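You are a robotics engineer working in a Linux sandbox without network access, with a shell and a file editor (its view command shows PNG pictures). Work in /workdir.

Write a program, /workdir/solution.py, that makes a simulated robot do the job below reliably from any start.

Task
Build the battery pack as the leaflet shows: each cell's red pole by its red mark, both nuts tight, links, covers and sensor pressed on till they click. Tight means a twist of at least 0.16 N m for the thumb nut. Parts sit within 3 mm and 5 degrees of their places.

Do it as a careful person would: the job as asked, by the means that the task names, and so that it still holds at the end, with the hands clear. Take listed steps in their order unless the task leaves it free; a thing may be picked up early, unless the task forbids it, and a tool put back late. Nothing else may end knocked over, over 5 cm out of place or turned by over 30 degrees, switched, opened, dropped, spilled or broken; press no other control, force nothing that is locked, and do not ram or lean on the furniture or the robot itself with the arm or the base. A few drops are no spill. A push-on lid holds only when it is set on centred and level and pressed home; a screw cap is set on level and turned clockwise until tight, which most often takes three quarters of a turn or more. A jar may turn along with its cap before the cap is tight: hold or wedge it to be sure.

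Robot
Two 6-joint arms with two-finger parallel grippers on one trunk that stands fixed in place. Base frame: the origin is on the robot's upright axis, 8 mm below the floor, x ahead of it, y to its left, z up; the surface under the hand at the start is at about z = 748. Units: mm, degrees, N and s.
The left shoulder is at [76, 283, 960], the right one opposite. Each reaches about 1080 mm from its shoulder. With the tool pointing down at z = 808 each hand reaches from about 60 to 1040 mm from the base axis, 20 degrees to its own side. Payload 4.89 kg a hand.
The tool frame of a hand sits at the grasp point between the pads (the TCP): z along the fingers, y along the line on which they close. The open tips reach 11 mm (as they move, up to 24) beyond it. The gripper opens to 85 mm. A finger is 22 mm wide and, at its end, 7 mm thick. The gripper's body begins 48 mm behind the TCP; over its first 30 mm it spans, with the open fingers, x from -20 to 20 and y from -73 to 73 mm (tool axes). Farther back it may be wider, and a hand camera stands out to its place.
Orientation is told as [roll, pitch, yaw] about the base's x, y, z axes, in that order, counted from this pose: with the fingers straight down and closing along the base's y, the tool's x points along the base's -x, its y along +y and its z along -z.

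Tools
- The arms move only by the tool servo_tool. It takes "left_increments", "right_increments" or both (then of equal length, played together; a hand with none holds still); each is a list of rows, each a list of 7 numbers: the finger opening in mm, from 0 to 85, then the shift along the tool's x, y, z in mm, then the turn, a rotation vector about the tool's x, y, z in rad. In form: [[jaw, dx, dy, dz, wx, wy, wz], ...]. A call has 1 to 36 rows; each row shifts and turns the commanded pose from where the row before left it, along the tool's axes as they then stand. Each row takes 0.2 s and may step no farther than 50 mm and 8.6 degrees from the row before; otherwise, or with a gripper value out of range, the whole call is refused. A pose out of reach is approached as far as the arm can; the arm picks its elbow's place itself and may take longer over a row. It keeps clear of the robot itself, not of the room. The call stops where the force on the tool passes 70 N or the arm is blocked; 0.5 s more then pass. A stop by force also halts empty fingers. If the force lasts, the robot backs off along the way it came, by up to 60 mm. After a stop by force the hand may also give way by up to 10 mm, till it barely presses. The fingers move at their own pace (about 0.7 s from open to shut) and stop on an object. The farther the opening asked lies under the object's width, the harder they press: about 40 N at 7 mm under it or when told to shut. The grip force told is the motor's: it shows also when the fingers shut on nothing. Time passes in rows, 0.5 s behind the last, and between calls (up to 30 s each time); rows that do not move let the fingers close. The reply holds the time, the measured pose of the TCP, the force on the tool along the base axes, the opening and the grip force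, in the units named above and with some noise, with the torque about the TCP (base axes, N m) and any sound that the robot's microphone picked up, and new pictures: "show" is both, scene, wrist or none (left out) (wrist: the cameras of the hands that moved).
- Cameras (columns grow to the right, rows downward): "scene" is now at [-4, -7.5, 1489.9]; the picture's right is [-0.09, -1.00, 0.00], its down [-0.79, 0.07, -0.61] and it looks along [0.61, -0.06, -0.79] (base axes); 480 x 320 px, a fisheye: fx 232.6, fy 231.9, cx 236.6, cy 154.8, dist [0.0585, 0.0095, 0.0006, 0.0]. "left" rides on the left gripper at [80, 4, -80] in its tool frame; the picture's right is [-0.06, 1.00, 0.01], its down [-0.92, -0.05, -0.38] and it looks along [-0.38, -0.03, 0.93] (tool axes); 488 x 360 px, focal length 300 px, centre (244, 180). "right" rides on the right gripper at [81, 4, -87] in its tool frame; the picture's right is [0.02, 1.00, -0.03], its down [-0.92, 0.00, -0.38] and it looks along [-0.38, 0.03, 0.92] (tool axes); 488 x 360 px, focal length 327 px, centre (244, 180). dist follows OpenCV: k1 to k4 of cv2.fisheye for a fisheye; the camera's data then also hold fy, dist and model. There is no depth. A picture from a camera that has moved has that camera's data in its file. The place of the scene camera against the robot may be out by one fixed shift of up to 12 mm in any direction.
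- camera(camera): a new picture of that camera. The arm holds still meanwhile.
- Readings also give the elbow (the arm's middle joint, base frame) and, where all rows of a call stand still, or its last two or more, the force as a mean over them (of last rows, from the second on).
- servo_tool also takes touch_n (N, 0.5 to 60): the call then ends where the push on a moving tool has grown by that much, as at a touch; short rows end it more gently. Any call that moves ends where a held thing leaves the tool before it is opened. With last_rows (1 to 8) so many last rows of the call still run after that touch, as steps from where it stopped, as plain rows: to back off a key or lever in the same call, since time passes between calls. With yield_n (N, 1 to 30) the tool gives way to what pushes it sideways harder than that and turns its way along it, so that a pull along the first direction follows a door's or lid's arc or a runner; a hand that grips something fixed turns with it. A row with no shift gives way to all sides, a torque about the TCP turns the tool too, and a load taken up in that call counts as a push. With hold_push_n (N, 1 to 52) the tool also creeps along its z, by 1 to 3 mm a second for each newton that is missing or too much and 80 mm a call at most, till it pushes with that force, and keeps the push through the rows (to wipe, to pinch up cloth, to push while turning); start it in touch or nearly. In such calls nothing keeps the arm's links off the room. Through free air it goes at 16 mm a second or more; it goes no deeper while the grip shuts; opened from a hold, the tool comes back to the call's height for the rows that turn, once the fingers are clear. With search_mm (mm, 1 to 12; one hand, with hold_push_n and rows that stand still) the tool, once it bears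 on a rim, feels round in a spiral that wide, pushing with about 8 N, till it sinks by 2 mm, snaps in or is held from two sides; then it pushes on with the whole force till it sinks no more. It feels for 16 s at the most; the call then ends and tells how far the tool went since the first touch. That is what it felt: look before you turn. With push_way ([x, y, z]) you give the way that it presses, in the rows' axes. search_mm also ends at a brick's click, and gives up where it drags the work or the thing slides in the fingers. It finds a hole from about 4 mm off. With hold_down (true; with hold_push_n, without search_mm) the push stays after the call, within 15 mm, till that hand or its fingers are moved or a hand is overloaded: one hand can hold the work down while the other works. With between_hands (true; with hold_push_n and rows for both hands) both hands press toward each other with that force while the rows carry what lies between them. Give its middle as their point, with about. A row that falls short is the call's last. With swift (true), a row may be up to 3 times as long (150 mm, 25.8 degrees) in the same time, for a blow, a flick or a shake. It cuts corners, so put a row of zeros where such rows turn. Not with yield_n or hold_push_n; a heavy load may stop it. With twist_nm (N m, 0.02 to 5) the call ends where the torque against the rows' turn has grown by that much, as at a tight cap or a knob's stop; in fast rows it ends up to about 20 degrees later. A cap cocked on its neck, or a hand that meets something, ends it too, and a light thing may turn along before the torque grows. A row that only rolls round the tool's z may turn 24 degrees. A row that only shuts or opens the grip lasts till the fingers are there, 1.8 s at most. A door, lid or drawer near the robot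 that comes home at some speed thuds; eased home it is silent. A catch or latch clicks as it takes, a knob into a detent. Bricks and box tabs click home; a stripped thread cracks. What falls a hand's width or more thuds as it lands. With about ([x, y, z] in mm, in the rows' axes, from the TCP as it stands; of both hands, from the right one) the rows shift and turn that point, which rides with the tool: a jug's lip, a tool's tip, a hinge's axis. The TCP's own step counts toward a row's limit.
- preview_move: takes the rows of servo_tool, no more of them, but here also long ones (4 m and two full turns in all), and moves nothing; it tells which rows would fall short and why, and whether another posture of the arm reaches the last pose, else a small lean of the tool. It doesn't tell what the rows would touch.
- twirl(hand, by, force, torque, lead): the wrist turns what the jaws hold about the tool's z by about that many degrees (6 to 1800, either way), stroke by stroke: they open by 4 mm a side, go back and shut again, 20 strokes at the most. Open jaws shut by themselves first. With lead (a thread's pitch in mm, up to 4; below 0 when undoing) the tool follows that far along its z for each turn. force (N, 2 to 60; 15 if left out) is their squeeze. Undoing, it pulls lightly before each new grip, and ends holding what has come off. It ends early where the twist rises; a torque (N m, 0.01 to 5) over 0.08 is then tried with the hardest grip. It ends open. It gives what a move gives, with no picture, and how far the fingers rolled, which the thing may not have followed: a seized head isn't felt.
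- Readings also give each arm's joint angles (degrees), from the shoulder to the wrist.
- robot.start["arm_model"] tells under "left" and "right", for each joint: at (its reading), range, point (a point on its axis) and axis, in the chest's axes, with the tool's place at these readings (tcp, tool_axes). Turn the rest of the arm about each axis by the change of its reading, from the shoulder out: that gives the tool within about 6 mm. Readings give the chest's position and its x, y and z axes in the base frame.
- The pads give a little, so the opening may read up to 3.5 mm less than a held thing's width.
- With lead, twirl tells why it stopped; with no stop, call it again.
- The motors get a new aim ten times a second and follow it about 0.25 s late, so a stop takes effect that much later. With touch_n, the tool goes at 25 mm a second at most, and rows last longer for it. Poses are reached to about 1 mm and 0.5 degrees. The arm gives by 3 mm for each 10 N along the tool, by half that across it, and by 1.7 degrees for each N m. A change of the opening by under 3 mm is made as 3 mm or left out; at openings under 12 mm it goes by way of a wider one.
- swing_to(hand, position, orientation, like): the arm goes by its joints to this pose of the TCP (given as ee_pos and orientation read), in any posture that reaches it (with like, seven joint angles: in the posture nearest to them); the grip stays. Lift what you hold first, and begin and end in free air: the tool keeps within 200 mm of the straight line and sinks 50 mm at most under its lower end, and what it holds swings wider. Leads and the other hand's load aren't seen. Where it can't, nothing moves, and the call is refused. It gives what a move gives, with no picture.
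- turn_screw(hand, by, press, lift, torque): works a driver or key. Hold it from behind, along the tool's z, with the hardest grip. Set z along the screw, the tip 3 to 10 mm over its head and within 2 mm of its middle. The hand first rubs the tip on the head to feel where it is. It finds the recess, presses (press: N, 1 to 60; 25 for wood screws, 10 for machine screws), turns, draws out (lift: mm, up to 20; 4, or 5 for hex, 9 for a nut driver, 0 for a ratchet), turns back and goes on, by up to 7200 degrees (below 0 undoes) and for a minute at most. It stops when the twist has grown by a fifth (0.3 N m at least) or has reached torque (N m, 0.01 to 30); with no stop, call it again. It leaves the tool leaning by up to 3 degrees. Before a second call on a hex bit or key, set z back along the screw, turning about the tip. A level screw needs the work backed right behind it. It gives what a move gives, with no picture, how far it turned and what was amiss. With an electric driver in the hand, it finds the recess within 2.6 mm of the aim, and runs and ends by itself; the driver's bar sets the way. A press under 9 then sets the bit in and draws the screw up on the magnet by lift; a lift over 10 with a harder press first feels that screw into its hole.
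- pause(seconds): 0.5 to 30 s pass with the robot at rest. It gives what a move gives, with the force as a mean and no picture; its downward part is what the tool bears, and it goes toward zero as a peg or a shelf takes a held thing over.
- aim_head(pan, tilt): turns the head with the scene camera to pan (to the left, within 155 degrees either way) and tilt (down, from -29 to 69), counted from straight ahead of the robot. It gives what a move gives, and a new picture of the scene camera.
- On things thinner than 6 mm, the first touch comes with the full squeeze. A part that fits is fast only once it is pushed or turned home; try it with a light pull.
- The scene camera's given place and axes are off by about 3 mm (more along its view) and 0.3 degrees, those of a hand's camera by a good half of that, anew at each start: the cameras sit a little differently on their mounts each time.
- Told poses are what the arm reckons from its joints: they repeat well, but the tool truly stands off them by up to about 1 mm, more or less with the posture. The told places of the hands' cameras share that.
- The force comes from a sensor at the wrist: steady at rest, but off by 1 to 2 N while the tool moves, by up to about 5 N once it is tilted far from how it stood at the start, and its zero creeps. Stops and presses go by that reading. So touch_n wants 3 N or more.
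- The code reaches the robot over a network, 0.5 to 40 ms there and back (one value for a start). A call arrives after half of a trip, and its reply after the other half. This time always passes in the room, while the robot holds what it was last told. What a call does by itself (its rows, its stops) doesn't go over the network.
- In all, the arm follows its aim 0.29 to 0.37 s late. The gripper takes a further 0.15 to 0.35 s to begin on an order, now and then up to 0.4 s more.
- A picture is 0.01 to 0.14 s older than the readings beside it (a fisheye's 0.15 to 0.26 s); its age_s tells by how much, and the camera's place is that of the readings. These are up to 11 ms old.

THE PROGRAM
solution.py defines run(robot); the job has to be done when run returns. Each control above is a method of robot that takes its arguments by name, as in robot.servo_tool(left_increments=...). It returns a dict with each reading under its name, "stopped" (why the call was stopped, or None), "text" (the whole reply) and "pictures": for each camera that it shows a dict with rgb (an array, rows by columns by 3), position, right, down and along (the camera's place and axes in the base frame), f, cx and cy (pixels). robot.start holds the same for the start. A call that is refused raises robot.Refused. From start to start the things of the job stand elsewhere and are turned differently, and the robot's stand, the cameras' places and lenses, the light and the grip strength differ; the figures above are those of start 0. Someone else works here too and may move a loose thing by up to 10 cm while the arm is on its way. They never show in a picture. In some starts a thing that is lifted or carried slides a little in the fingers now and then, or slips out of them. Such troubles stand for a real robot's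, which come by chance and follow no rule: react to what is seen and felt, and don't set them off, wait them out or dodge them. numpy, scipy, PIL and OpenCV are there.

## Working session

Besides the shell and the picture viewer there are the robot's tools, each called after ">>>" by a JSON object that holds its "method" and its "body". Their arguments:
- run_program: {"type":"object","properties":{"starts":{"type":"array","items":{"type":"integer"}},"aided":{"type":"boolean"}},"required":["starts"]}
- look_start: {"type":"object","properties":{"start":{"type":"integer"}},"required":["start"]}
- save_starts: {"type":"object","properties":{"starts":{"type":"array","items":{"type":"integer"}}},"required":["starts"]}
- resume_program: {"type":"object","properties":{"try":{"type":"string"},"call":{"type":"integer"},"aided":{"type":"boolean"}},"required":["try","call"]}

Start 0 reads:
time_s: 0.0
left_ee_pos: [679.1, 357.0, 1060.0]
left_orientation: [0.0, 0.0, 0.0]
left_ft_force: [0.0, 0.0, 0.0]
left_wrist_torque: [0.0, 0.0, 0.0]
left_grip_width: 85.2
left_grip_force: 0.1
left_joint angles: [-6.6, 16.6, 0.0, 83.0, 99.6, 90.0, -6.6]
left_elbow: [181.2, 427.1, 1366.9]
right_ee_pos: [532.9, -172.9, 1112.5]
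right_orientation: [0.0, 0.1, 0.0]
right_ft_force: [0.0, 0.0, 0.0]
right_wrist_torque: [0.0, 0.0, 0.0]
right_grip_width: 85.2
right_grip_force: 0.0
right_joint angles: [13.0, 3.5, 0.0, 90.8, 94.2, 90.0, 13.1]
right_elbow: [83.9, -406.8, 1383.9]
chest position: [0.1, -0.1, 960.0]
chest axes: [[1.0, 0.0, 0.0], [0.0, 1.0, 0.0], [0.0, 0.0, 1.0]]
head pan, tilt: [-5.2, 52.1]
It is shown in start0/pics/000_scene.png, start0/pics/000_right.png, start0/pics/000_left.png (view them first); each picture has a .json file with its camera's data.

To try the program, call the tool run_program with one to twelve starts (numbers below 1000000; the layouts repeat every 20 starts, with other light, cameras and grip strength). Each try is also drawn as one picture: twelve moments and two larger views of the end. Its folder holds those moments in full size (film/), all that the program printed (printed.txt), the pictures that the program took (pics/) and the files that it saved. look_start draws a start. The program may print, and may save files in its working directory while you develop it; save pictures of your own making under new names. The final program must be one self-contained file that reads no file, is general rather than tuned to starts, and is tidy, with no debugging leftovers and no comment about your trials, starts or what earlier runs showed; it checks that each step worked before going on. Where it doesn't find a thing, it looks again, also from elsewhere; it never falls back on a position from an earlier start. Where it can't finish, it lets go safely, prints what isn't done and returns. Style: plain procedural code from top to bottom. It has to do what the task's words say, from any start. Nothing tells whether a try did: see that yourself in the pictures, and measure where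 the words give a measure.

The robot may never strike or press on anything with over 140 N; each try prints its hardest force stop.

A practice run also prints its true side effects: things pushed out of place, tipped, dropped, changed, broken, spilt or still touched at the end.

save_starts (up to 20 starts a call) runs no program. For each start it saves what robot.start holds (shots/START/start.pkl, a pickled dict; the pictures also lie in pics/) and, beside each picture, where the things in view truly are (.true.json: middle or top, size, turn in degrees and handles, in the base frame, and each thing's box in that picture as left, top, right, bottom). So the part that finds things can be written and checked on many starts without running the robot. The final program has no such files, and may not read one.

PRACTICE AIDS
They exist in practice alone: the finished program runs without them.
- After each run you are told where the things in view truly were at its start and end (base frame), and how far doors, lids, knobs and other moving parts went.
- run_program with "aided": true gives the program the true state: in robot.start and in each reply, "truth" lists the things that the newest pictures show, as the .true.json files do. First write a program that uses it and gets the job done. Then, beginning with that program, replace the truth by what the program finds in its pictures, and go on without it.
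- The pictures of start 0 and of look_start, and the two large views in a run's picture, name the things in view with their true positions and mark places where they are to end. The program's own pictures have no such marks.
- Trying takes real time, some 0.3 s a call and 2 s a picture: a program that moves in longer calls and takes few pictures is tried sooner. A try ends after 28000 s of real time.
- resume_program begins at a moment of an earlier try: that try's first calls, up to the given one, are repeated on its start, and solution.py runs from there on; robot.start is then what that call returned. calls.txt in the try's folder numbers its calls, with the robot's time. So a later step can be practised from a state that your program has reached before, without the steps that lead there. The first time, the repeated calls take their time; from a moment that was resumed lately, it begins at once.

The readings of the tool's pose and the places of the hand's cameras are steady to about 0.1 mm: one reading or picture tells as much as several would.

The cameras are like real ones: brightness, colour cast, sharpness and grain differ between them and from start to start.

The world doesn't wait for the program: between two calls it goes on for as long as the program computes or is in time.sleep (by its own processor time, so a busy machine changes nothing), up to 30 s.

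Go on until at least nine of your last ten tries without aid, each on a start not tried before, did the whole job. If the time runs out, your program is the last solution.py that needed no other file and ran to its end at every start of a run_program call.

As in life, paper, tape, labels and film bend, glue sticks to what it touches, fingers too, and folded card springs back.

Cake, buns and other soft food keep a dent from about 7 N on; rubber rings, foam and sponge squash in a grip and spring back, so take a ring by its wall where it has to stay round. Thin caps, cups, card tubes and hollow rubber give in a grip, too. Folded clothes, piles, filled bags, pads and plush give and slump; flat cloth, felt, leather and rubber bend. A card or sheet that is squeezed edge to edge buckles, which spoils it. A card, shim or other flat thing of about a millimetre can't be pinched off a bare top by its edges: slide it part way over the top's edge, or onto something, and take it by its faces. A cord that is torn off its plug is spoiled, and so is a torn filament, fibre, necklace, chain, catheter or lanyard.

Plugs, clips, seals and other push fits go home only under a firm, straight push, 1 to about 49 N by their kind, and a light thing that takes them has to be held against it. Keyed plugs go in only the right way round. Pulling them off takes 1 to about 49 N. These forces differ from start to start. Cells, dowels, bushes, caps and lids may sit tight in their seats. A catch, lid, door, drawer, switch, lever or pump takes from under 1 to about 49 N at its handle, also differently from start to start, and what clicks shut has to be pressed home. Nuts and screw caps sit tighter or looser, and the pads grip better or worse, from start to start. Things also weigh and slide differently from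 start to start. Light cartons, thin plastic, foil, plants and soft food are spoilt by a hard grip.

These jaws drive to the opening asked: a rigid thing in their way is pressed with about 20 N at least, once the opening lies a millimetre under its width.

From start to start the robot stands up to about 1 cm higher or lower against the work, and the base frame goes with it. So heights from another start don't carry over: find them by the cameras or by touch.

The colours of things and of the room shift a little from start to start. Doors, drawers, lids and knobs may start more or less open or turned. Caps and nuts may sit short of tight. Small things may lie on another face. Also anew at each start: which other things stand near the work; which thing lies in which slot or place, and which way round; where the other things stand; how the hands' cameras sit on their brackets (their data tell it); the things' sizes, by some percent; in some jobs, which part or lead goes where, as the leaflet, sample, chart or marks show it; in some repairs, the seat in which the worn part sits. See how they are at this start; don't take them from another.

```bash
cd /workdir && ls -laR . | head -50 && cat start0/pics/*.json | head -150
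```

```text
.:
total 16
drwxr-xr-x  4 agent agent 4096 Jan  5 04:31 .
drwxr-xr-x 22 root  root  4096 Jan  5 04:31 ..
drwxr-xr-x  2 agent agent 4096 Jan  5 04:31 pics
drwxr-xr-x  3 agent agent 4096 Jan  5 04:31 start0

./pics:
total 8
drwxr-xr-x 2 agent agent 4096 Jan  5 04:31 .
drwxr-xr-x 4 agent agent 4096 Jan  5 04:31 ..

./start0:
total 12
drwxr-xr-x 3 agent agent 4096 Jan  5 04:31 .
drwxr-xr-x 4 agent agent 4096 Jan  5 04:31 ..
drwxr-xr-x 2 agent agent 4096 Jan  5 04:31 pics

./start0/pics:
total 776
drwxr-xr-x 2 agent agent   4096 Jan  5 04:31 .
drwxr-xr-x 3 agent agent   4096 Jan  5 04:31 ..
-rw-r--r-- 1 agent agent    197 Jan  1  1970 000_left.json
-rw-r--r-- 1 agent agent 255107 Jan  1  1970 000_left.png
-rw-r--r-- 1 agent agent    197 Jan  1  1970 000_right.json
-rw-r--r-- 1 agent agent 256348 Jan  1  1970 000_right.png
-rw-r--r-- 1 agent agent    266 Jan  1  1970 000_scene.json
-rw-r--r-- 1 agent agent 255354 Jan  1  1970 000_scene.png
{"position": [599.8, 360.8, 1139.8], "right": [0.0602, 0.9982, -0.0072], "down": [0.9232, -0.053, 0.3806], "along": [0.3795, -0.0295, -0.9247], "f": 299.8, "cx": 244.0, "cy": 180.0, "age_s": 0.031}{"position": [453.6, -170.1, 1199.8], "right": [-0.0149, 0.9994, 0.0287], "down": [0.9247, 0.0028, 0.3807], "along": [0.3803, 0.0322, -0.9243], "f": 327.1, "cx": 244.0, "cy": 180.0, "age_s": 0.035}{"position": [-4.0, -7.5, 1489.9], "right": [-0.0914, -0.9958, 0.0], "down": [-0.7861, 0.0721, -0.6139], "along": [0.6114, -0.0561, -0.7894], "f": 232.6, "cx": 236.6, "cy": 154.8, "fy": 231.9, "dist": [0.0585, 0.0095, 0.0006, 0.0], "model": "fisheye", "age_s": 0.24}
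```

View /workdir/start0/pics/000_scene.png

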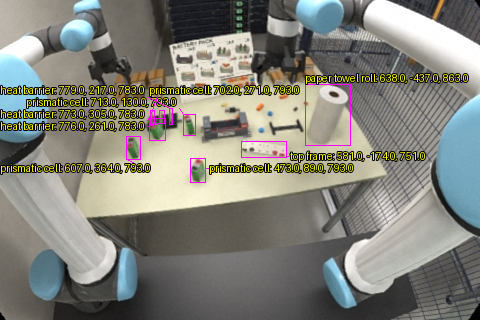

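View /workdir/start0/pics/000_right.png

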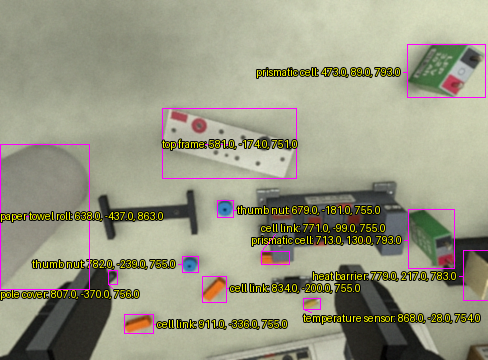

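View /workdir/start0/pics/000_left.png

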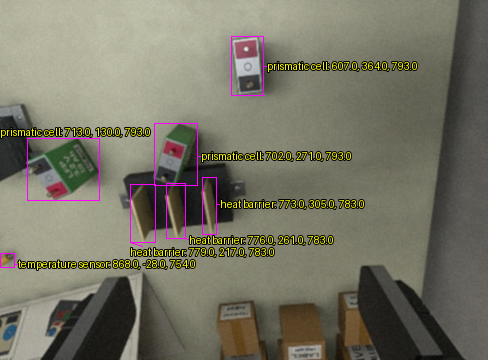

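>>> {"method": "save_starts", "body": {"starts": [0,1,2,3,4,5,6,7,8,9,10,11,12,13,14,15,16,17,18,19]}}

```text
shots/0: start.pkl, pics/000_scene.true.json, pics/000_right.true.json, pics/000_left.true.json
shots/1: start.pkl, pics/000_scene.true.json, pics/000_right.true.json, pics/000_left.true.json
shots/2: start.pkl, pics/000_scene.true.json, pics/000_right.true.json, pics/000_left.true.json
shots/3: start.pkl, pics/000_scene.true.json, pics/000_right.true.json, pics/000_left.true.json
shots/4: start.pkl, pics/000_scene.true.json, pics/000_right.true.json, pics/000_left.true.json
shots/5: start.pkl, pics/000_scene.true.json, pics/000_right.true.json, pics/000_left.true.json
shots/6: start.pkl, pics/000_scene.true.json, pics/000_right.true.json, pics/000_left.true.json
shots/7: start.pkl, pics/000_scene.true.json, pics/000_right.true.json, pics/000_left.true.json
shots/8: start.pkl, pics/000_scene.true.json, pics/000_right.true.json, pics/000_left.true.json
shots/9: start.pkl, pics/000_scene.true.json, pics/000_right.true.json, pics/000_left.true.json
shots/10: start.pkl, pics/000_scene.true.json, pics/000_right.true.json, pics/000_left.true.json
shots/11: start.pkl, pics/000_scene.true.json, pics/000_right.true.json, pics/000_left.true.json
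shots/12: start.pkl, pics/000_scene.true.json, pics/000_right.true.json, pics/000_left.true.json
shots/13: start.pkl, pics/000_scene.true.json, pics/000_right.true.json, pics/000_left.true.json
shots/14: start.pkl, pics/000_scene.true.json, pics/000_right.true.json, pics/000_left.true.json
shots/15: start.pkl, pics/000_scene.true.json, pics/000_right.true.json, pics/000_left.true.json
shots/16: start.pkl, pics/000_scene.true.json, pics/000_right.true.json, pics/000_left.true.json
shots/17: start.pkl, pics/000_scene.true.json, pics/000_right.true.json, pics/000_left.true.json
shots/18: start.pkl, pics/000_scene.true.json, pics/000_right.true.json, pics/000_left.true.json
shots/19: start.pkl, pics/000_scene.true.json, pics/000_right.true.json, pics/000_left.true.json
```

>>> {"method": "look_start", "body": {"start": 1}}

```text
time_s: 0.0
left_ee_pos: [624.4, 281.4, 1050.6]
left_orientation: [0.1, -0.1, 0.0]
left_ft_force: [0.0, 0.0, 0.0]
left_wrist_torque: [0.0, 0.0, 0.0]
left_grip_width: 85.2
left_grip_force: 0.1
left_joint angles: [0.5, 11.2, 0.0, 91.2, 102.5, 90.1, 0.5]
left_elbow: [142.9, 412.1, 1376.9]
right_ee_pos: [694.8, -275.9, 997.5]
right_orientation: [0.0, -0.1, 0.0]
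right_ft_force: [0.0, 0.0, 0.0]
right_wrist_torque: [0.0, 0.0, 0.0]
right_grip_width: 85.2
right_grip_force: 0.2
right_joint angles: [0.9, 22.3, 0.0, 84.5, 106.9, 90.0, 0.9]
right_elbow: [221.0, -409.9, 1353.1]
chest position: [0.1, 0.1, 960.0]
chest axes: [[1.0, 0.0003, 0.0], [-0.0003, 1.0, 0.0], [0.0, 0.0, 1.0]]
head pan, tilt: [-1.1, 56.9]
pictures: runs/002_start1/pics/000_scene.png, runs/002_start1/pics/000_right.png, runs/002_start1/pics/000_left.png
```

```bash
cd /workdir && ls -R shots/0 runs; cat shots/0/pics/000_scene.true.json; echo; cat shots/0/pics/000_right.true.json; echo; cat shots/0/pics/000_left.true.json; python3 -c "
import pickle
d=pickle.load(open('shots/0/start.pkl','rb'))
for k,v in d.items():
    if k!='pictures': print(k,repr(v))
print({k:{a:(b if a!='rgb' else b.shape) for a,b in v.items()} for k,v in d['pictures'].items()})
"; nproc; free -g; python3 -c "import cv2,scipy,numpy,sys;print(cv2.__version__,scipy.__version__,numpy.__version__,sys.version)"; pip list 2>/dev/null
```

```text
runs:
002_start1

runs/002_start1:
pics

runs/002_start1/pics:
000_left.json
000_left.png
000_right.json
000_right.png
000_scene.json
000_scene.png

shots/0:
pics
start.pkl

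shots/0/pics:
000_left.json
000_left.png
000_left.true.json
000_right.json
000_right.png
000_right.true.json
000_scene.json
000_scene.png
000_scene.true.json
{"time_s": 0.0, "things": [{"name": "prismatic cell", "centre": [713.0, 130.0, 793.0], "size": [27.0, 53.0, 90.0], "yaw": -71.0, "tilt": 0, "foot_top_z": [748.0, 838.0], "box": [183, 114, 195, 135]}, {"name": "prismatic cell", "centre": [473.0, 89.0, 793.0], "size": [27.0, 53.0, 90.0], "yaw": -116.0, "tilt": 0, "foot_top_z": [748.0, 838.0], "box": [190, 158, 205, 182]}, {"name": "prismatic cell", "centre": [702.0, 271.0, 793.0], "size": [27.0, 53.0, 90.0], "yaw": 66.0, "tilt": 0, "foot_top_z": [748.0, 838.0], "box": [149, 118, 165, 140]}, {"name": "prismatic cell", "centre": [607.0, 364.0, 793.0], "size": [27.0, 53.0, 90.0], "yaw": 93.0, "tilt": 0, "foot_top_z": [748.0, 838.0], "box": [126, 136, 140, 159]}, {"name": "heat barrier", "centre": [773.0, 305.0, 783.0], "size": [3.0, 59.0, 63.0], "yaw": -86.0, "tilt": 0, "foot_top_z": [752.0, 815.0], "box": [150, 110, 154, 124]}, {"name": "heat barrier", "centre": [776.0, 261.0, 783.0], "size": [3.0, 59.0, 63.0], "yaw": -86.0, "tilt": 0, "foot_top_z": [752.0, 815.0], "box": [159, 110, 164, 123]}, {"name": "heat barrier", "centre": [779.0, 217.0, 783.0], "size": [3.0, 59.0, 63.0], "yaw": -86.0, "tilt": 0, "foot_top_z": [752.0, 815.0], "box": [169, 108, 172, 124]}, {"name": "top frame", "centre": [581.0, -174.0, 751.0], "size": [182.0, 55.0, 6.0], "yaw": -105.0, "tilt": 0, "foot_top_z": [748.0, 754.0], "box": [241, 141, 286, 157]}, {"name": "thumb nut", "centre": [679.0, -181.0, 755.0], "size": [24.0, 24.0, 15.0], "yaw": -115.0, "tilt": 0, "foot_top_z": [748.0, 763.0]}, {"name": "thumb nut", "centre": [782.0, -239.0, 755.0], "size": [24.0, 24.0, 15.0], "yaw": 26.0, "tilt":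 0, "foot_top_z": [748.0, 763.0]}, {"name": "cell link", "centre": [771.0, -99.0, 755.0], "size": [45.0, 14.0, 17.0], "yaw": -91.0, "tilt": 90, "foot_top_z": [748.0, 762.0]}, {"name": "cell link", "centre": [834.0, -200.0, 755.0], "size": [45.0, 14.0, 17.0], "yaw": 140.0, "tilt": 90, "foot_top_z": [748.0, 762.0]}, {"name": "cell link", "centre": [911.0, -336.0, 755.0], "size": [45.0, 14.0, 17.0], "yaw": 111.0, "tilt": 90, "foot_top_z": [748.0, 762.0]}, {"name": "pole cover", "centre": [807.0, -370.0, 756.0], "size": [16.0, 16.0, 20.0], "yaw": 135.0, "tilt": 90, "foot_top_z": [748.0, 764.0]}, {"name": "temperature sensor", "centre": [868.0, -28.0, 754.0], "size": [12.0, 12.0, 30.0], "yaw": -58.0, "tilt": 90, "foot_top_z": [748.0, 760.0]}, {"name": "paper towel roll", "centre": [638.0, -437.0, 863.0], "size": [112.0, 112.0, 230.0], "yaw": -131.0, "tilt": 0, "foot_top_z": [748.0, 978.0], "box": [305, 84, 350, 145]}]}
{"time_s": 0.0, "things": [{"name": "prismatic cell", "centre": [713.0, 130.0, 793.0], "size": [27.0, 53.0, 90.0], "yaw": -71.0, "tilt": 0, "foot_top_z": [748.0, 838.0], "box": [408, 209, 454, 268]}, {"name": "prismatic cell", "centre": [473.0, 89.0, 793.0], "size": [27.0, 53.0, 90.0], "yaw": -116.0, "tilt": 0, "foot_top_z": [748.0, 838.0], "box": [407, 44, 485, 97]}, {"name": "prismatic cell", "centre": [702.0, 271.0, 793.0], "size": [27.0, 53.0, 90.0], "yaw": 66.0, "tilt": 0, "foot_top_z": [748.0, 838.0]}, {"name": "prismatic cell", "centre": [607.0, 364.0, 793.0], "size": [27.0, 53.0, 90.0], "yaw": 93.0, "tilt": 0, "foot_top_z": [748.0, 838.0]}, {"name": "heat barrier", "centre": [773.0, 305.0, 783.0], "size": [3.0, 59.0, 63.0], "yaw": -86.0, "tilt": 0, "foot_top_z": [752.0, 815.0]}, {"name": "heat barrier", "centre": [776.0, 261.0, 783.0], "size": [3.0, 59.0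, 63.0], "yaw": -86.0, "tilt": 0, "foot_top_z": [752.0, 815.0]}, {"name": "heat barrier", "centre": [779.0, 217.0, 783.0], "size": [3.0, 59.0, 63.0], "yaw": -86.0, "tilt": 0, "foot_top_z": [752.0, 815.0], "box": [463, 250, 488, 300]}, {"name": "top frame", "centre": [581.0, -174.0, 751.0], "size": [182.0, 55.0, 6.0], "yaw": -105.0, "tilt": 0, "foot_top_z": [748.0, 754.0], "box": [162, 108, 296, 178]}, {"name": "thumb nut", "centre": [679.0, -181.0, 755.0], "size": [24.0, 24.0, 15.0], "yaw": -115.0, "tilt": 0, "foot_top_z": [748.0, 763.0], "box": [217, 200, 233, 217]}, {"name": "thumb nut", "centre": [782.0, -239.0, 755.0], "size": [24.0, 24.0, 15.0], "yaw": 26.0, "tilt": 0, "foot_top_z": [748.0, 763.0], "box": [182, 256, 198, 272]}, {"name": "cell link", "centre": [771.0, -99.0, 755.0], "size": [45.0, 14.0, 17.0], "yaw": -91.0, "tilt": 90, "foot_top_z": [748.0, 762.0], "box": [261, 251, 289, 264]}, {"name": "cell link", "centre": [834.0, -200.0, 755.0], "size": [45.0, 14.0, 17.0], "yaw": 140.0, "tilt": 90, "foot_top_z": [748.0, 762.0], "box": [202, 276, 226, 302]}, {"name": "cell link", "centre": [911.0, -336.0, 755.0], "size": [45.0, 14.0, 17.0], "yaw": 111.0, "tilt": 90, "foot_top_z": [748.0, 762.0], "box": [124, 314, 153, 333]}, {"name": "pole cover", "centre": [807.0, -370.0, 756.0], "size": [16.0, 16.0, 20.0], "yaw": 135.0, "tilt": 90, "foot_top_z": [748.0, 764.0], "box": [108, 270, 117, 284]}, {"name": "temperature sensor", "centre": [868.0, -28.0, 754.0], "size": [12.0, 12.0, 30.0], "yaw": -58.0, "tilt": 90, "foot_top_z": [748.0, 760.0], "box": [303, 298, 320, 309]}, {"name": "paper towel roll", "centre": [638.0, -437.0, 863.0], "size": [112.0, 112.0, 230.0], "yaw": -131.0, "tilt": 0, "foot_top_z": [748.0, 978.0], "box": [0, 144, 89, 289]}]}
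{"time_s": 0.0, "things": [{"name": "prismatic cell", "centre": [713.0, 130.0, 793.0], "size": [27.0, 53.0, 90.0], "yaw": -71.0, "tilt": 0, "foot_top_z": [748.0, 838.0], "box": [27, 138, 99, 200]}, {"name": "prismatic cell", "centre": [473.0, 89.0, 793.0], "size": [27.0, 53.0, 90.0], "yaw": -116.0, "tilt": 0, "foot_top_z": [748.0, 838.0]}, {"name": "prismatic cell", "centre": [702.0, 271.0, 793.0], "size": [27.0, 53.0, 90.0], "yaw": 66.0, "tilt": 0, "foot_top_z": [748.0, 838.0], "box": [154, 123, 197, 185]}, {"name": "prismatic cell", "centre": [607.0, 364.0, 793.0], "size": [27.0, 53.0, 90.0], "yaw": 93.0, "tilt": 0, "foot_top_z": [748.0, 838.0], "box": [231, 36, 263, 95]}, {"name": "heat barrier", "centre": [773.0, 305.0, 783.0], "size": [3.0, 59.0, 63.0], "yaw": -86.0, "tilt": 0, "foot_top_z": [752.0, 815.0], "box": [202, 177, 216, 234]}, {"name": "heat barrier", "centre": [776.0, 261.0, 783.0], "size": [3.0, 59.0, 63.0], "yaw": -86.0, "tilt": 0, "foot_top_z": [752.0, 815.0], "box": [166, 183, 185, 238]}, {"name": "heat barrier", "centre": [779.0, 217.0, 783.0], "size": [3.0, 59.0, 63.0], "yaw": -86.0, "tilt": 0, "foot_top_z": [752.0, 815.0], "box": [130, 184, 155, 242]}, {"name": "top frame", "centre": [581.0, -174.0, 751.0], "size": [182.0, 55.0, 6.0], "yaw": -105.0, "tilt": 0, "foot_top_z": [748.0, 754.0]}, {"name": "thumb nut", "centre": [679.0, -181.0, 755.0], "size": [24.0, 24.0, 15.0], "yaw": -115.0, "tilt": 0, "foot_top_z": [748.0, 763.0]}, {"name": "thumb nut", "centre": [782.0, -239.0, 755.0], "size": [24.0, 24.0, 15.0], "yaw": 26.0, "tilt": 0, "foot_top_z": [748.0, 763.0]}, {"name": "cell link", "centre": [771.0, -99.0, 755.0], "size": [45.0, 14.0, 17.0], "yaw": -91.0, "tilt": 90, "foot_top_z": [748.0, 762.0]}, {"name": "cell link", "centre": [834.0, -200.0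, 755.0], "size": [45.0, 14.0, 17.0], "yaw": 140.0, "tilt": 90, "foot_top_z": [748.0, 762.0]}, {"name": "cell link", "centre": [911.0, -336.0, 755.0], "size": [45.0, 14.0, 17.0], "yaw": 111.0, "tilt": 90, "foot_top_z": [748.0, 762.0]}, {"name": "pole cover", "centre": [807.0, -370.0, 756.0], "size": [16.0, 16.0, 20.0], "yaw": 135.0, "tilt": 90, "foot_top_z": [748.0, 764.0]}, {"name": "temperature sensor", "centre": [868.0, -28.0, 754.0], "size": [12.0, 12.0, 30.0], "yaw": -58.0, "tilt": 90, "foot_top_z": [748.0, 760.0], "box": [0, 253, 14, 267]}, {"name": "paper towel roll", "centre": [638.0, -437.0, 863.0], "size": [112.0, 112.0, 230.0], "yaw": -131.0, "tilt": 0, "foot_top_z": [748.0, 978.0]}]}stopped None
text 'time_s: 0.0\nleft_ee_pos: [679.1, 357.0, 1060.0]\nleft_orientation: [0.0, 0.0, 0.0]\nleft_ft_force: [0.0, 0.0, 0.0]\nleft_wrist_torque: [0.0, 0.0, 0.0]\nleft_grip_width: 85.2\nleft_grip_force: 0.1\nleft_joint angles: [-6.6, 16.6, 0.0, 83.0, 99.6, 90.0, -6.6]\nleft_elbow: [181.2, 427.1, 1366.9]\nright_ee_pos: [532.9, -172.9, 1112.5]\nright_orientation: [0.0, 0.1, 0.0]\nright_ft_force: [0.0, 0.0, 0.0]\nright_wrist_torque: [0.0, 0.0, 0.0]\nright_grip_width: 85.2\nright_grip_force: 0.0\nright_joint angles: [13.0, 3.5, 0.0, 90.8, 94.2, 90.0, 13.1]\nright_elbow: [83.9, -406.8, 1383.9]\nchest position: [0.1, -0.1, 960.0]\nchest axes: [[1.0, 0.0, 0.0], [0.0, 1.0, 0.0], [0.0, 0.0, 1.0]]\nhead pan, tilt: [-5.2, 52.1]'
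time_s 0.0
left_ee_pos [679.1, 357.0, 1060.0]
left_orientation [0.0, 0.0, 0.0]
left_ft_force [0.0, 0.0, 0.0]
left_wrist_torque [0.0, 0.0, 0.0]
left_grip_width 85.2
left_grip_force 0.1
left_joint angles [-6.6, 16.6, 0.0, 83.0, 99.6, 90.0, -6.6]
left_elbow [181.2, 427.1, 1366.9]
right_ee_pos [532.9, -172.9, 1112.5]
right_orientation [0.0, 0.1, 0.0]
right_ft_force [0.0, 0.0, 0.0]
right_wrist_torque [0.0, 0.0, 0.0]
right_grip_width 85.2
right_grip_force 0.0
right_joint angles [13.0, 3.5, 0.0, 90.8, 94.2, 90.0, 13.1]
right_elbow [83.9, -406.8, 1383.9]
chest position [0.1, -0.1, 960.0]
chest axes [[1.0, 0.0, 0.0], [0.0, 1.0, 0.0], [0.0, 0.0, 1.0]]
head pan, tilt [-5.2, 52.1]
arm_model {'left': {'at': [-6.63, 16.55, 0.0, 83.03, 99.59, 90.01, -6.59], 'range': [[-170.0, 170.0], [-95.0, 112.0], [0.0, 0.0], [2.0, 164.0], [-66.0, 273.0], [-170.0, 170.0], [-175.0, 175.0]], 'point': [[60.0, 420.0, 0.0], [75.9, 282.9, 0.0], [75.9, 282.9, 0.0], [181.1, 427.0, 407.4], [565.0, 471.7, 342.1], [579.7, 345.5, 342.1], [679.1, 357.1, 242.1]], 'axis': [[0.0, 0.0, -1.0], [-0.1155, 0.9933, 0.0], [0.0, 0.0, 0.0], [-0.1155, 0.9933, 0.0], [0.1155, -0.9933, 0.0], [0.9933, 0.1155, 0.0002], [-0.0002, -0.0001, 1.0]], 'slides': [False, False, False, False, False, False, False], 'tcp': [679.1, 357.1, 100.1], 'tool_axes': [[-1.0, -0.0007, -0.0002], [-0.0007, 1.0, 0.0001], [0.0002, 0.0001, -1.0]]}, 'right': {'at': [13.04, 3.52, 0.0, 90.8, 94.23, 90.02, 13.05], 'range': [[-170.0, 170.0], [-95.0, 112.0], [0.0, 0.0], [2.0, 164.0], [-66.0, 273.0], [-170.0, 170.0], [-175.0, 175.0]], 'point': [[60.0, -420.0, 0.0], [28.9, -285.6, 0.0], [28.9, -285.6, 0.0], [83.9, -407.3, 424.2], [464.7, -319.1, 394.6], [436.0, -195.4, 394.6], [533.3, -172.9, 294.5]], 'axis': [[0.0, 0.0, 1.0], [-0.2257, 0.9742, 0.0], [0.0, 0.0, 0.0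], [-0.2257, 0.9742, 0.0], [0.2257, -0.9742, 0.0], [-0.9742, -0.2257, 0.0016], [-0.0015, -0.0006, -1.0]], 'slides': [False, False, False, False, False, False, False], 'tcp': [533.1, -172.9, 152.4], 'tool_axes': [[-1.0, 0.0002, 0.0015], [0.0002, 1.0, -0.0006], [-0.0015, -0.0006, -1.0]]}}
{'scene': {'position': array([  -4. ,   -7.5, 1489.9]), 'right': array([-0.0914, -0.9958,  0.    ]), 'down': array([-0.7861,  0.0721, -0.6139]), 'along': array([ 0.6114, -0.0561, -0.7894]), 'f': 232.6, 'cx': 236.6, 'cy': 154.8, 'fy': 231.9, 'dist': array([0.0585, 0.0095, 0.0006, 0.    ]), 'model': 'fisheye', 'age_s': 0.24, 'rgb': (320, 480, 3)}, 'right': {'position': array([ 453.6, -170.1, 1199.8]), 'right': array([-0.0149,  0.9994,  0.0287]), 'down': array([0.9247, 0.0028, 0.3807]), 'along': array([ 0.3803,  0.0322, -0.9243]), 'f': 327.1, 'cx': 244.0, 'cy': 180.0, 'age_s': 0.035, 'rgb': (360, 488, 3)}, 'left': {'position': array([ 599.8,  360.8, 1139.8]), 'right': array([ 0.0602,  0.9982, -0.0072]), 'down': array([ 0.9232, -0.053 ,  0.3806]), 'along': array([ 0.3795, -0.0295, -0.9247]), 'f': 299.8, 'cx': 244.0, 'cy': 180.0, 'age_s': 0.031, 'rgb': (360, 488, 3)}}
2
               total        used        free      shared  buff/cache   available
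Mem:               3           0           3           0           0           3
Swap:              0           0           0
4.12.0 1.16.1 2.3.5 3.13.15 (main, Aug  5 2026, 12:25:43) [GCC 15.3.0]
```

View /workdir/runs/002_start1/pics/000_scene.png

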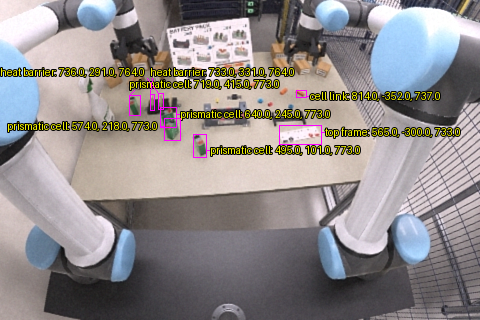

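```bash
cd /workdir && mkdir -p v && cat > mont.py <<'E'
import pickle,cv2,numpy as np
for k in range(0,20,10):
    ims=[]
    for s in range(k,k+10):
        d=pickle.load(open(f'shots/{s}/start.pkl','rb'))
        im=d['pictures']['scene']['rgb'][0:200,70:410,::-1]
        im=cv2.resize(im,None,fx=2,fy=2,interpolation=cv2.INTER_CUBIC)
        cv2.putText(im,str(s),(5,25),0,1,(0,255,255),2)
        ims.append(im)
    cv2.imwrite(f'v/m{k}.jpg',np.vstack([np.hstack(ims[i:i+2]) for i in range(0,10,2)]))
E
python3 mont.py; python3 - <<'E'
import json
for s in range(20):
    T={}
    for c in ['scene','left','right']:
        for t in json.load(open(f'/workdir/shots/{s}/pics/000_{c}.true.json'))['things']:
            T[(t['name'],tuple(t.get('centre',[])))]=t
    if s<3:
        for k,t in sorted(T.items()):
            print(s,{a:b for a,b in t.items() if a!='box'})
    else:
        print(s, sorted(set((t['name'],tuple(t['size']),t['tilt']) for t in T.values())), min(t['foot_top_z'][0] for t in T.values()))
E
```

```text
0 {'name': 'cell link', 'centre': [771.0, -99.0, 755.0], 'size': [45.0, 14.0, 17.0], 'yaw': -91.0, 'tilt': 90, 'foot_top_z': [748.0, 762.0]}
0 {'name': 'cell link', 'centre': [834.0, -200.0, 755.0], 'size': [45.0, 14.0, 17.0], 'yaw': 140.0, 'tilt': 90, 'foot_top_z': [748.0, 762.0]}
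0 {'name': 'cell link', 'centre': [911.0, -336.0, 755.0], 'size': [45.0, 14.0, 17.0], 'yaw': 111.0, 'tilt': 90, 'foot_top_z': [748.0, 762.0]}
0 {'name': 'heat barrier', 'centre': [773.0, 305.0, 783.0], 'size': [3.0, 59.0, 63.0], 'yaw': -86.0, 'tilt': 0, 'foot_top_z': [752.0, 815.0]}
0 {'name': 'heat barrier', 'centre': [776.0, 261.0, 783.0], 'size': [3.0, 59.0, 63.0], 'yaw': -86.0, 'tilt': 0, 'foot_top_z': [752.0, 815.0]}
0 {'name': 'heat barrier', 'centre': [779.0, 217.0, 783.0], 'size': [3.0, 59.0, 63.0], 'yaw': -86.0, 'tilt': 0, 'foot_top_z': [752.0, 815.0]}
0 {'name': 'paper towel roll', 'centre': [638.0, -437.0, 863.0], 'size': [112.0, 112.0, 230.0], 'yaw': -131.0, 'tilt': 0, 'foot_top_z': [748.0, 978.0]}
0 {'name': 'pole cover', 'centre': [807.0, -370.0, 756.0], 'size': [16.0, 16.0, 20.0], 'yaw': 135.0, 'tilt': 90, 'foot_top_z': [748.0, 764.0]}
0 {'name': 'prismatic cell', 'centre': [473.0, 89.0, 793.0], 'size': [27.0, 53.0, 90.0], 'yaw': -116.0, 'tilt': 0, 'foot_top_z': [748.0, 838.0]}
0 {'name': 'prismatic cell', 'centre': [607.0, 364.0, 793.0], 'size': [27.0, 53.0, 90.0], 'yaw': 93.0, 'tilt': 0, 'foot_top_z': [748.0, 838.0]}
0 {'name': 'prismatic cell', 'centre': [702.0, 271.0, 793.0], 'size': [27.0, 53.0, 90.0], 'yaw': 66.0, 'tilt': 0, 'foot_top_z': [748.0, 838.0]}
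0 {'name': 'prismatic cell', 'centre': [713.0, 130.0, 793.0], 'size': [27.0, 53.0, 90.0], 'yaw': -71.0, 'tilt': 0, 'foot_top_z': [748.0, 838.0]}
0 {'name': 'temperature sensor', 'centre': [868.0, -28.0, 754.0], 'size': [12.0, 12.0, 30.0], 'yaw': -58.0, 'tilt': 90, 'foot_top_z': [748.0, 760.0]}
0 {'name': 'thumb nut', 'centre': [679.0, -181.0, 755.0], 'size': [24.0, 24.0, 15.0], 'yaw': -115.0, 'tilt': 0, 'foot_top_z': [748.0, 763.0]}
0 {'name': 'thumb nut', 'centre': [782.0, -239.0, 755.0], 'size': [24.0, 24.0, 15.0], 'yaw': 26.0, 'tilt': 0, 'foot_top_z': [748.0, 763.0]}
0 {'name': 'top frame', 'centre': [581.0, -174.0, 751.0], 'size': [182.0, 55.0, 6.0], 'yaw': -105.0, 'tilt': 0, 'foot_top_z': [748.0, 754.0]}
1 {'name': 'cell link', 'centre': [814.0, -352.0, 737.0], 'size': [43.0, 13.0, 16.0], 'yaw': -131.0, 'tilt': 90, 'foot_top_z': [730.0, 743.0]}
1 {'name': 'cell link', 'centre': [824.0, -273.0, 737.0], 'size': [43.0, 13.0, 16.0], 'yaw': -45.0, 'tilt': 90, 'foot_top_z': [730.0, 743.0]}
1 {'name': 'cell link', 'centre': [869.0, -129.0, 737.0], 'size': [43.0, 13.0, 16.0], 'yaw': -56.0, 'tilt': 90, 'foot_top_z': [730.0, 743.0]}
1 {'name': 'heat barrier', 'centre': [733.0, 331.0, 764.0], 'size': [3.0, 56.0, 60.0], 'yaw': -86.0, 'tilt': 2, 'foot_top_z': [734.0, 794.0]}
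1 {'name': 'heat barrier', 'centre': [736.0, 291.0, 764.0], 'size': [3.0, 56.0, 60.0], 'yaw': -86.0, 'tilt': 2, 'foot_top_z': [734.0, 794.0]}
1 {'name': 'heat barrier', 'centre': [738.0, 247.0, 764.0], 'size': [3.0, 56.0, 60.0], 'yaw': -86.0, 'tilt': 2, 'foot_top_z': [734.0, 794.0]}
1 {'name': 'pole cover', 'centre': [733.0, -74.0, 738.0], 'size': [15.0, 15.0, 19.0], 'yaw': -62.0, 'tilt': 90, 'foot_top_z': [730.0, 745.0]}
1 {'name': 'pole cover', 'centre': [734.0, -196.0, 738.0], 'size': [15.0, 15.0, 19.0], 'yaw': -57.0, 'tilt': 90, 'foot_top_z': [730.0, 745.0]}
1 {'name': 'prismatic cell', 'centre': [495.0, 101.0, 773.0], 'size': [25.0, 51.0, 86.0], 'yaw': 120.0, 'tilt': 0, 'foot_top_z': [730.0, 816.0]}
1 {'name': 'prismatic cell', 'centre': [574.0, 218.0, 773.0], 'size': [25.0, 51.0, 86.0], 'yaw': 62.0, 'tilt': 0, 'foot_top_z': [730.0, 816.0]}
1 {'name': 'prismatic cell', 'centre': [640.0, 245.0, 773.0], 'size': [25.0, 51.0, 86.0], 'yaw': -154.0, 'tilt': 0, 'foot_top_z': [730.0, 816.0]}
1 {'name': 'prismatic cell', 'centre': [719.0, 415.0, 773.0], 'size': [25.0, 51.0, 86.0], 'yaw': 102.0, 'tilt': 0, 'foot_top_z': [730.0, 816.0]}
1 {'name': 'temperature sensor', 'centre': [765.0, 41.0, 736.0], 'size': [11.0, 11.0, 29.0], 'yaw': -179.0, 'tilt': 90, 'foot_top_z': [730.0, 742.0]}
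1 {'name': 'thumb nut', 'centre': [719.0, -288.0, 737.0], 'size': [22.0, 22.0, 14.0], 'yaw': 11.0, 'tilt': 0, 'foot_top_z': [730.0, 744.0]}
1 {'name': 'thumb nut', 'centre': [756.0, -153.0, 737.0], 'size': [22.0, 22.0, 14.0], 'yaw': -56.0, 'tilt': 0, 'foot_top_z': [730.0, 744.0]}
1 {'name': 'top frame', 'centre': [565.0, -300.0, 733.0], 'size': [173.0, 52.0, 6.0], 'yaw': -78.0, 'tilt': 0, 'foot_top_z': [730.0, 736.0]}
2 {'name': 'cell link', 'centre': [839.0, -163.0, 754.0], 'size': [46.0, 14.0, 17.0], 'yaw': 174.0, 'tilt': 90, 'foot_top_z': [747.0, 761.0]}
2 {'name': 'cell link', 'centre': [843.0, -288.0, 754.0], 'size': [46.0, 14.0, 17.0], 'yaw': 2.0, 'tilt': 90, 'foot_top_z': [747.0, 761.0]}
2 {'name': 'cell link', 'centre': [860.0, -350.0, 754.0], 'size': [46.0, 14.0, 17.0], 'yaw': 78.0, 'tilt': 90, 'foot_top_z': [747.0, 761.0]}
2 {'name': 'heat barrier', 'centre': [711.0, 328.0, 783.0], 'size': [3.0, 60.0, 64.0], 'yaw': -84.0, 'tilt': 0, 'foot_top_z': [751.0, 815.0]}
2 {'name': 'heat barrier', 'centre': [715.0, 283.0, 783.0], 'size': [3.0, 60.0, 64.0], 'yaw': -84.0, 'tilt': 0, 'foot_top_z': [751.0, 815.0]}
2 {'name': 'heat barrier', 'centre': [720.0, 238.0, 783.0], 'size': [3.0, 60.0, 64.0], 'yaw': -84.0, 'tilt': 0, 'foot_top_z': [751.0, 815.0]}
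2 {'name': 'pole cover', 'centre': [752.0, -288.0, 755.0], 'size': [16.0, 16.0, 20.0], 'yaw': -78.0, 'tilt': 90, 'foot_top_z': [747.0, 763.0]}
2 {'name': 'pole cover', 'centre': [810.0, -447.0, 755.0], 'size': [16.0, 16.0, 20.0], 'yaw': -15.0, 'tilt': 90, 'foot_top_z': [747.0, 763.0]}
2 {'name': 'prismatic cell', 'centre': [448.0, 352.0, 793.0], 'size': [27.0, 54.0, 92.0], 'yaw': 125.0, 'tilt': 0, 'foot_top_z': [747.0, 839.0]}
2 {'name': 'prismatic cell', 'centre': [455.0, 162.0, 793.0], 'size': [27.0, 54.0, 92.0], 'yaw': -132.0, 'tilt': 0, 'foot_top_z': [747.0, 839.0]}
2 {'name': 'prismatic cell', 'centre': [470.0, 86.0, 793.0], 'size': [27.0, 54.0, 92.0], 'yaw': 96.0, 'tilt': 0, 'foot_top_z': [747.0, 839.0]}
2 {'name': 'prismatic cell', 'centre': [589.0, 333.0, 793.0], 'size': [27.0, 54.0, 92.0], 'yaw': 134.0, 'tilt': 0, 'foot_top_z': [747.0, 839.0]}
2 {'name': 'temperature sensor', 'centre': [764.0, 57.0, 753.0], 'size': [12.0, 12.0, 31.0], 'yaw': 6.0, 'tilt': 90, 'foot_top_z': [747.0, 759.0]}
2 {'name': 'thumb nut', 'centre': [708.0, -274.0, 755.0], 'size': [24.0, 24.0, 15.0], 'yaw': -5.0, 'tilt': 0, 'foot_top_z': [747.0, 762.0]}
2 {'name': 'thumb nut', 'centre': [729.0, -128.0, 755.0], 'size': [24.0, 24.0, 15.0], 'yaw': -123.0, 'tilt': 0, 'foot_top_z': [747.0, 762.0]}
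2 {'name': 'top frame', 'centre': [512.0, -174.0, 750.0], 'size': [185.0, 56.0, 6.0], 'yaw': -96.0, 'tilt': 0, 'foot_top_z': [747.0, 753.0]}
3 [('cell link', (44.0, 13.0, 16.0), 90), ('heat barrier', (3.0, 58.0, 62.0), 0), ('pole cover', (15.0, 15.0, 19.0), 90), ('prismatic cell', (26.0, 52.0, 88.0), 0), ('temperature sensor', (12.0, 12.0, 30.0), 90), ('thumb nut', (23.0, 23.0, 14.0), 0), ('top frame', (178.0, 54.0, 6.0), 0)] 739.0
4 [('cell link', (43.0, 13.0, 16.0), 90), ('heat barrier', (3.0, 56.0, 60.0), 1), ('pole cover', (15.0, 15.0, 19.0), 90), ('prismatic cell', (25.0, 50.0, 86.0), 0), ('temperature sensor', (11.0, 11.0, 29.0), 90), ('thumb nut', (22.0, 22.0, 14.0), 0), ('top frame', (173.0, 52.0, 6.0), 0)] 742.0
5 [('cell link', (44.0, 13.0, 16.0), 90), ('heat barrier', (3.0, 58.0, 61.0), 0), ('pole cover', (15.0, 15.0, 19.0), 90), ('prismatic cell', (26.0, 51.0, 88.0), 0), ('temperature sensor', (11.0, 11.0, 30.0), 90), ('thumb nut', (23.0, 23.0, 14.0), 0), ('top frame', (176.0, 53.0, 6.0), 0)] 731.0
6 [('cell link', (43.0, 13.0, 16.0), 90), ('heat barrier', (3.0, 56.0, 60.0), 2), ('paper towel roll', (112.0, 112.0, 230.0), 0), ('pole cover', (15.0, 15.0, 19.0), 90), ('prismatic cell', (25.0, 50.0, 86.0), 0), ('temperature sensor', (11.0, 11.0, 29.0), 0), ('thumb nut', (22.0, 22.0, 14.0), 0), ('top frame', (172.0, 52.0, 6.0), 0)] 747.0
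7 [('cell link', (43.0, 13.0, 16.0), 90), ('heat barrier', (3.0, 56.0, 60.0), 2), ('pole cover', (15.0, 15.0, 19.0), 90), ('prismatic cell', (25.0, 50.0, 86.0), 0), ('temperature sensor', (11.0, 11.0, 29.0), 90), ('thumb nut', (22.0, 22.0, 14.0), 0), ('top frame', (172.0, 52.0, 6.0), 0)] 732.0
8 [('cell link', (45.0, 14.0, 17.0), 90), ('heat barrier', (3.0, 60.0, 63.0), 0), ('pole cover', (16.0, 16.0, 20.0), 0), ('pole cover', (16.0, 16.0, 20.0), 90), ('prismatic cell', (27.0, 53.0, 91.0), 0), ('temperature sensor', (12.0, 12.0, 31.0), 112), ('thumb nut', (24.0, 24.0, 15.0), 0), ('top frame', (182.0, 55.0, 6.0), 21)] 732.0
9 [('cell link', (43.0, 13.0, 16.0), 90), ('heat barrier', (3.0, 57.0, 60.0), 2), ('pole cover', (15.0, 15.0, 19.0), 0), ('pole cover', (15.0, 15.0, 19.0), 90), ('prismatic cell', (25.0, 51.0, 86.0), 0), ('temperature sensor', (11.0, 11.0, 29.0), 90), ('thumb nut', (22.0, 22.0, 14.0), 0), ('top frame', (173.0, 52.0, 6.0), 0)] 746.0
10 [('cell link', (44.0, 13.0, 16.0), 90), ('heat barrier', (3.0, 57.0, 61.0), 0), ('pole cover', (15.0, 15.0, 19.0), 90), ('prismatic cell', (26.0, 51.0, 87.0), 0), ('temperature sensor', (11.0, 11.0, 29.0), 90), ('thumb nut', (23.0, 23.0, 14.0), 0), ('top frame', (175.0, 53.0, 6.0), 0)] 743.0
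11 [('cell link', (46.0, 14.0, 17.0), 0), ('cell link', (46.0, 14.0, 17.0), 90), ('heat barrier', (3.0, 60.0, 64.0), 0), ('pole cover', (16.0, 16.0, 20.0), 90), ('prismatic cell', (27.0, 54.0, 91.0), 0), ('temperature sensor', (12.0, 12.0, 31.0), 90), ('thumb nut', (24.0, 24.0, 15.0), 0), ('top frame', (184.0, 56.0, 6.0), 0)] 740.0
12 [('cell link', (46.0, 14.0, 17.0), 90), ('heat barrier', (3.0, 60.0, 64.0), 0), ('pole cover', (16.0, 16.0, 20.0), 0), ('pole cover', (16.0, 16.0, 20.0), 90), ('prismatic cell', (27.0, 54.0, 92.0), 0), ('temperature sensor', (12.0, 12.0, 31.0), 90), ('thumb nut', (24.0, 24.0, 15.0), 0), ('top frame', (185.0, 56.0, 6.0), 0)] 730.0
13 [('cell link', (46.0, 14.0, 17.0), 90), ('heat barrier', (3.0, 60.0, 63.0), 0), ('pole cover', (16.0, 16.0, 20.0), 90), ('prismatic cell', (27.0, 54.0, 91.0), 0), ('temperature sensor', (12.0, 12.0, 31.0), 90), ('thumb nut', (24.0, 24.0, 15.0), 0), ('top frame', (184.0, 56.0, 6.0), 0)] 735.0
14 [('cell link', (43.0, 13.0, 16.0), 0), ('cell link', (43.0, 13.0, 16.0), 90), ('heat barrier', (3.0, 56.0, 60.0), 0), ('pole cover', (15.0, 15.0, 19.0), 90), ('prismatic cell', (25.0, 50.0, 86.0), 0), ('temperature sensor', (11.0, 11.0, 29.0), 90), ('thumb nut', (22.0, 22.0, 14.0), 0), ('top frame', (172.0, 52.0, 6.0), 6)] 747.0
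15 [('cell link', (46.0, 14.0, 17.0), 90), ('heat barrier', (3.0, 60.0, 64.0), 0), ('pole cover', (16.0, 16.0, 20.0), 90), ('prismatic cell', (27.0, 54.0, 92.0), 0), ('temperature sensor', (12.0, 12.0, 31.0), 90), ('thumb nut', (24.0, 24.0, 15.0), 0), ('top frame', (185.0, 56.0, 6.0), 0)] 739.0
16 [('cell link', (45.0, 14.0, 17.0), 90), ('heat barrier', (3.0, 60.0, 63.0), 0), ('pole cover', (16.0, 16.0, 20.0), 0), ('pole cover', (16.0, 16.0, 20.0), 90), ('prismatic cell', (27.0, 53.0, 91.0), 0), ('temperature sensor', (12.0, 12.0, 31.0), 90), ('thumb nut', (24.0, 24.0, 15.0), 0), ('top frame', (182.0, 55.0, 6.0), 0)] 747.0
17 [('cell link', (45.0, 14.0, 16.0), 0), ('cell link', (45.0, 14.0, 16.0), 90), ('heat barrier', (3.0, 59.0, 62.0), 0), ('pole cover', (16.0, 16.0, 19.0), 90), ('prismatic cell', (26.0, 52.0, 89.0), 0), ('temperature sensor', (12.0, 12.0, 30.0), 90), ('thumb nut', (23.0, 23.0, 15.0), 0), ('top frame', (179.0, 54.0, 6.0), 0)] 747.0
18 [('cell link', (45.0, 14.0, 17.0), 90), ('heat barrier', (3.0, 59.0, 63.0), 0), ('pole cover', (16.0, 16.0, 20.0), 90), ('prismatic cell', (26.0, 53.0, 90.0), 0), ('temperature sensor', (12.0, 12.0, 30.0), 90), ('thumb nut', (24.0, 24.0, 15.0), 0), ('top frame', (181.0, 55.0, 6.0), 0)] 749.0
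19 [('cell link', (44.0, 13.0, 16.0), 90), ('heat barrier', (3.0, 58.0, 61.0), 0), ('pole cover', (15.0, 15.0, 19.0), 90), ('prismatic cell', (26.0, 52.0, 88.0), 0), ('temperature sensor', (11.0, 11.0, 30.0), 90), ('thumb nut', (23.0, 23.0, 14.0), 0), ('top frame', (177.0, 53.0, 6.0), 0)] 736.0
```

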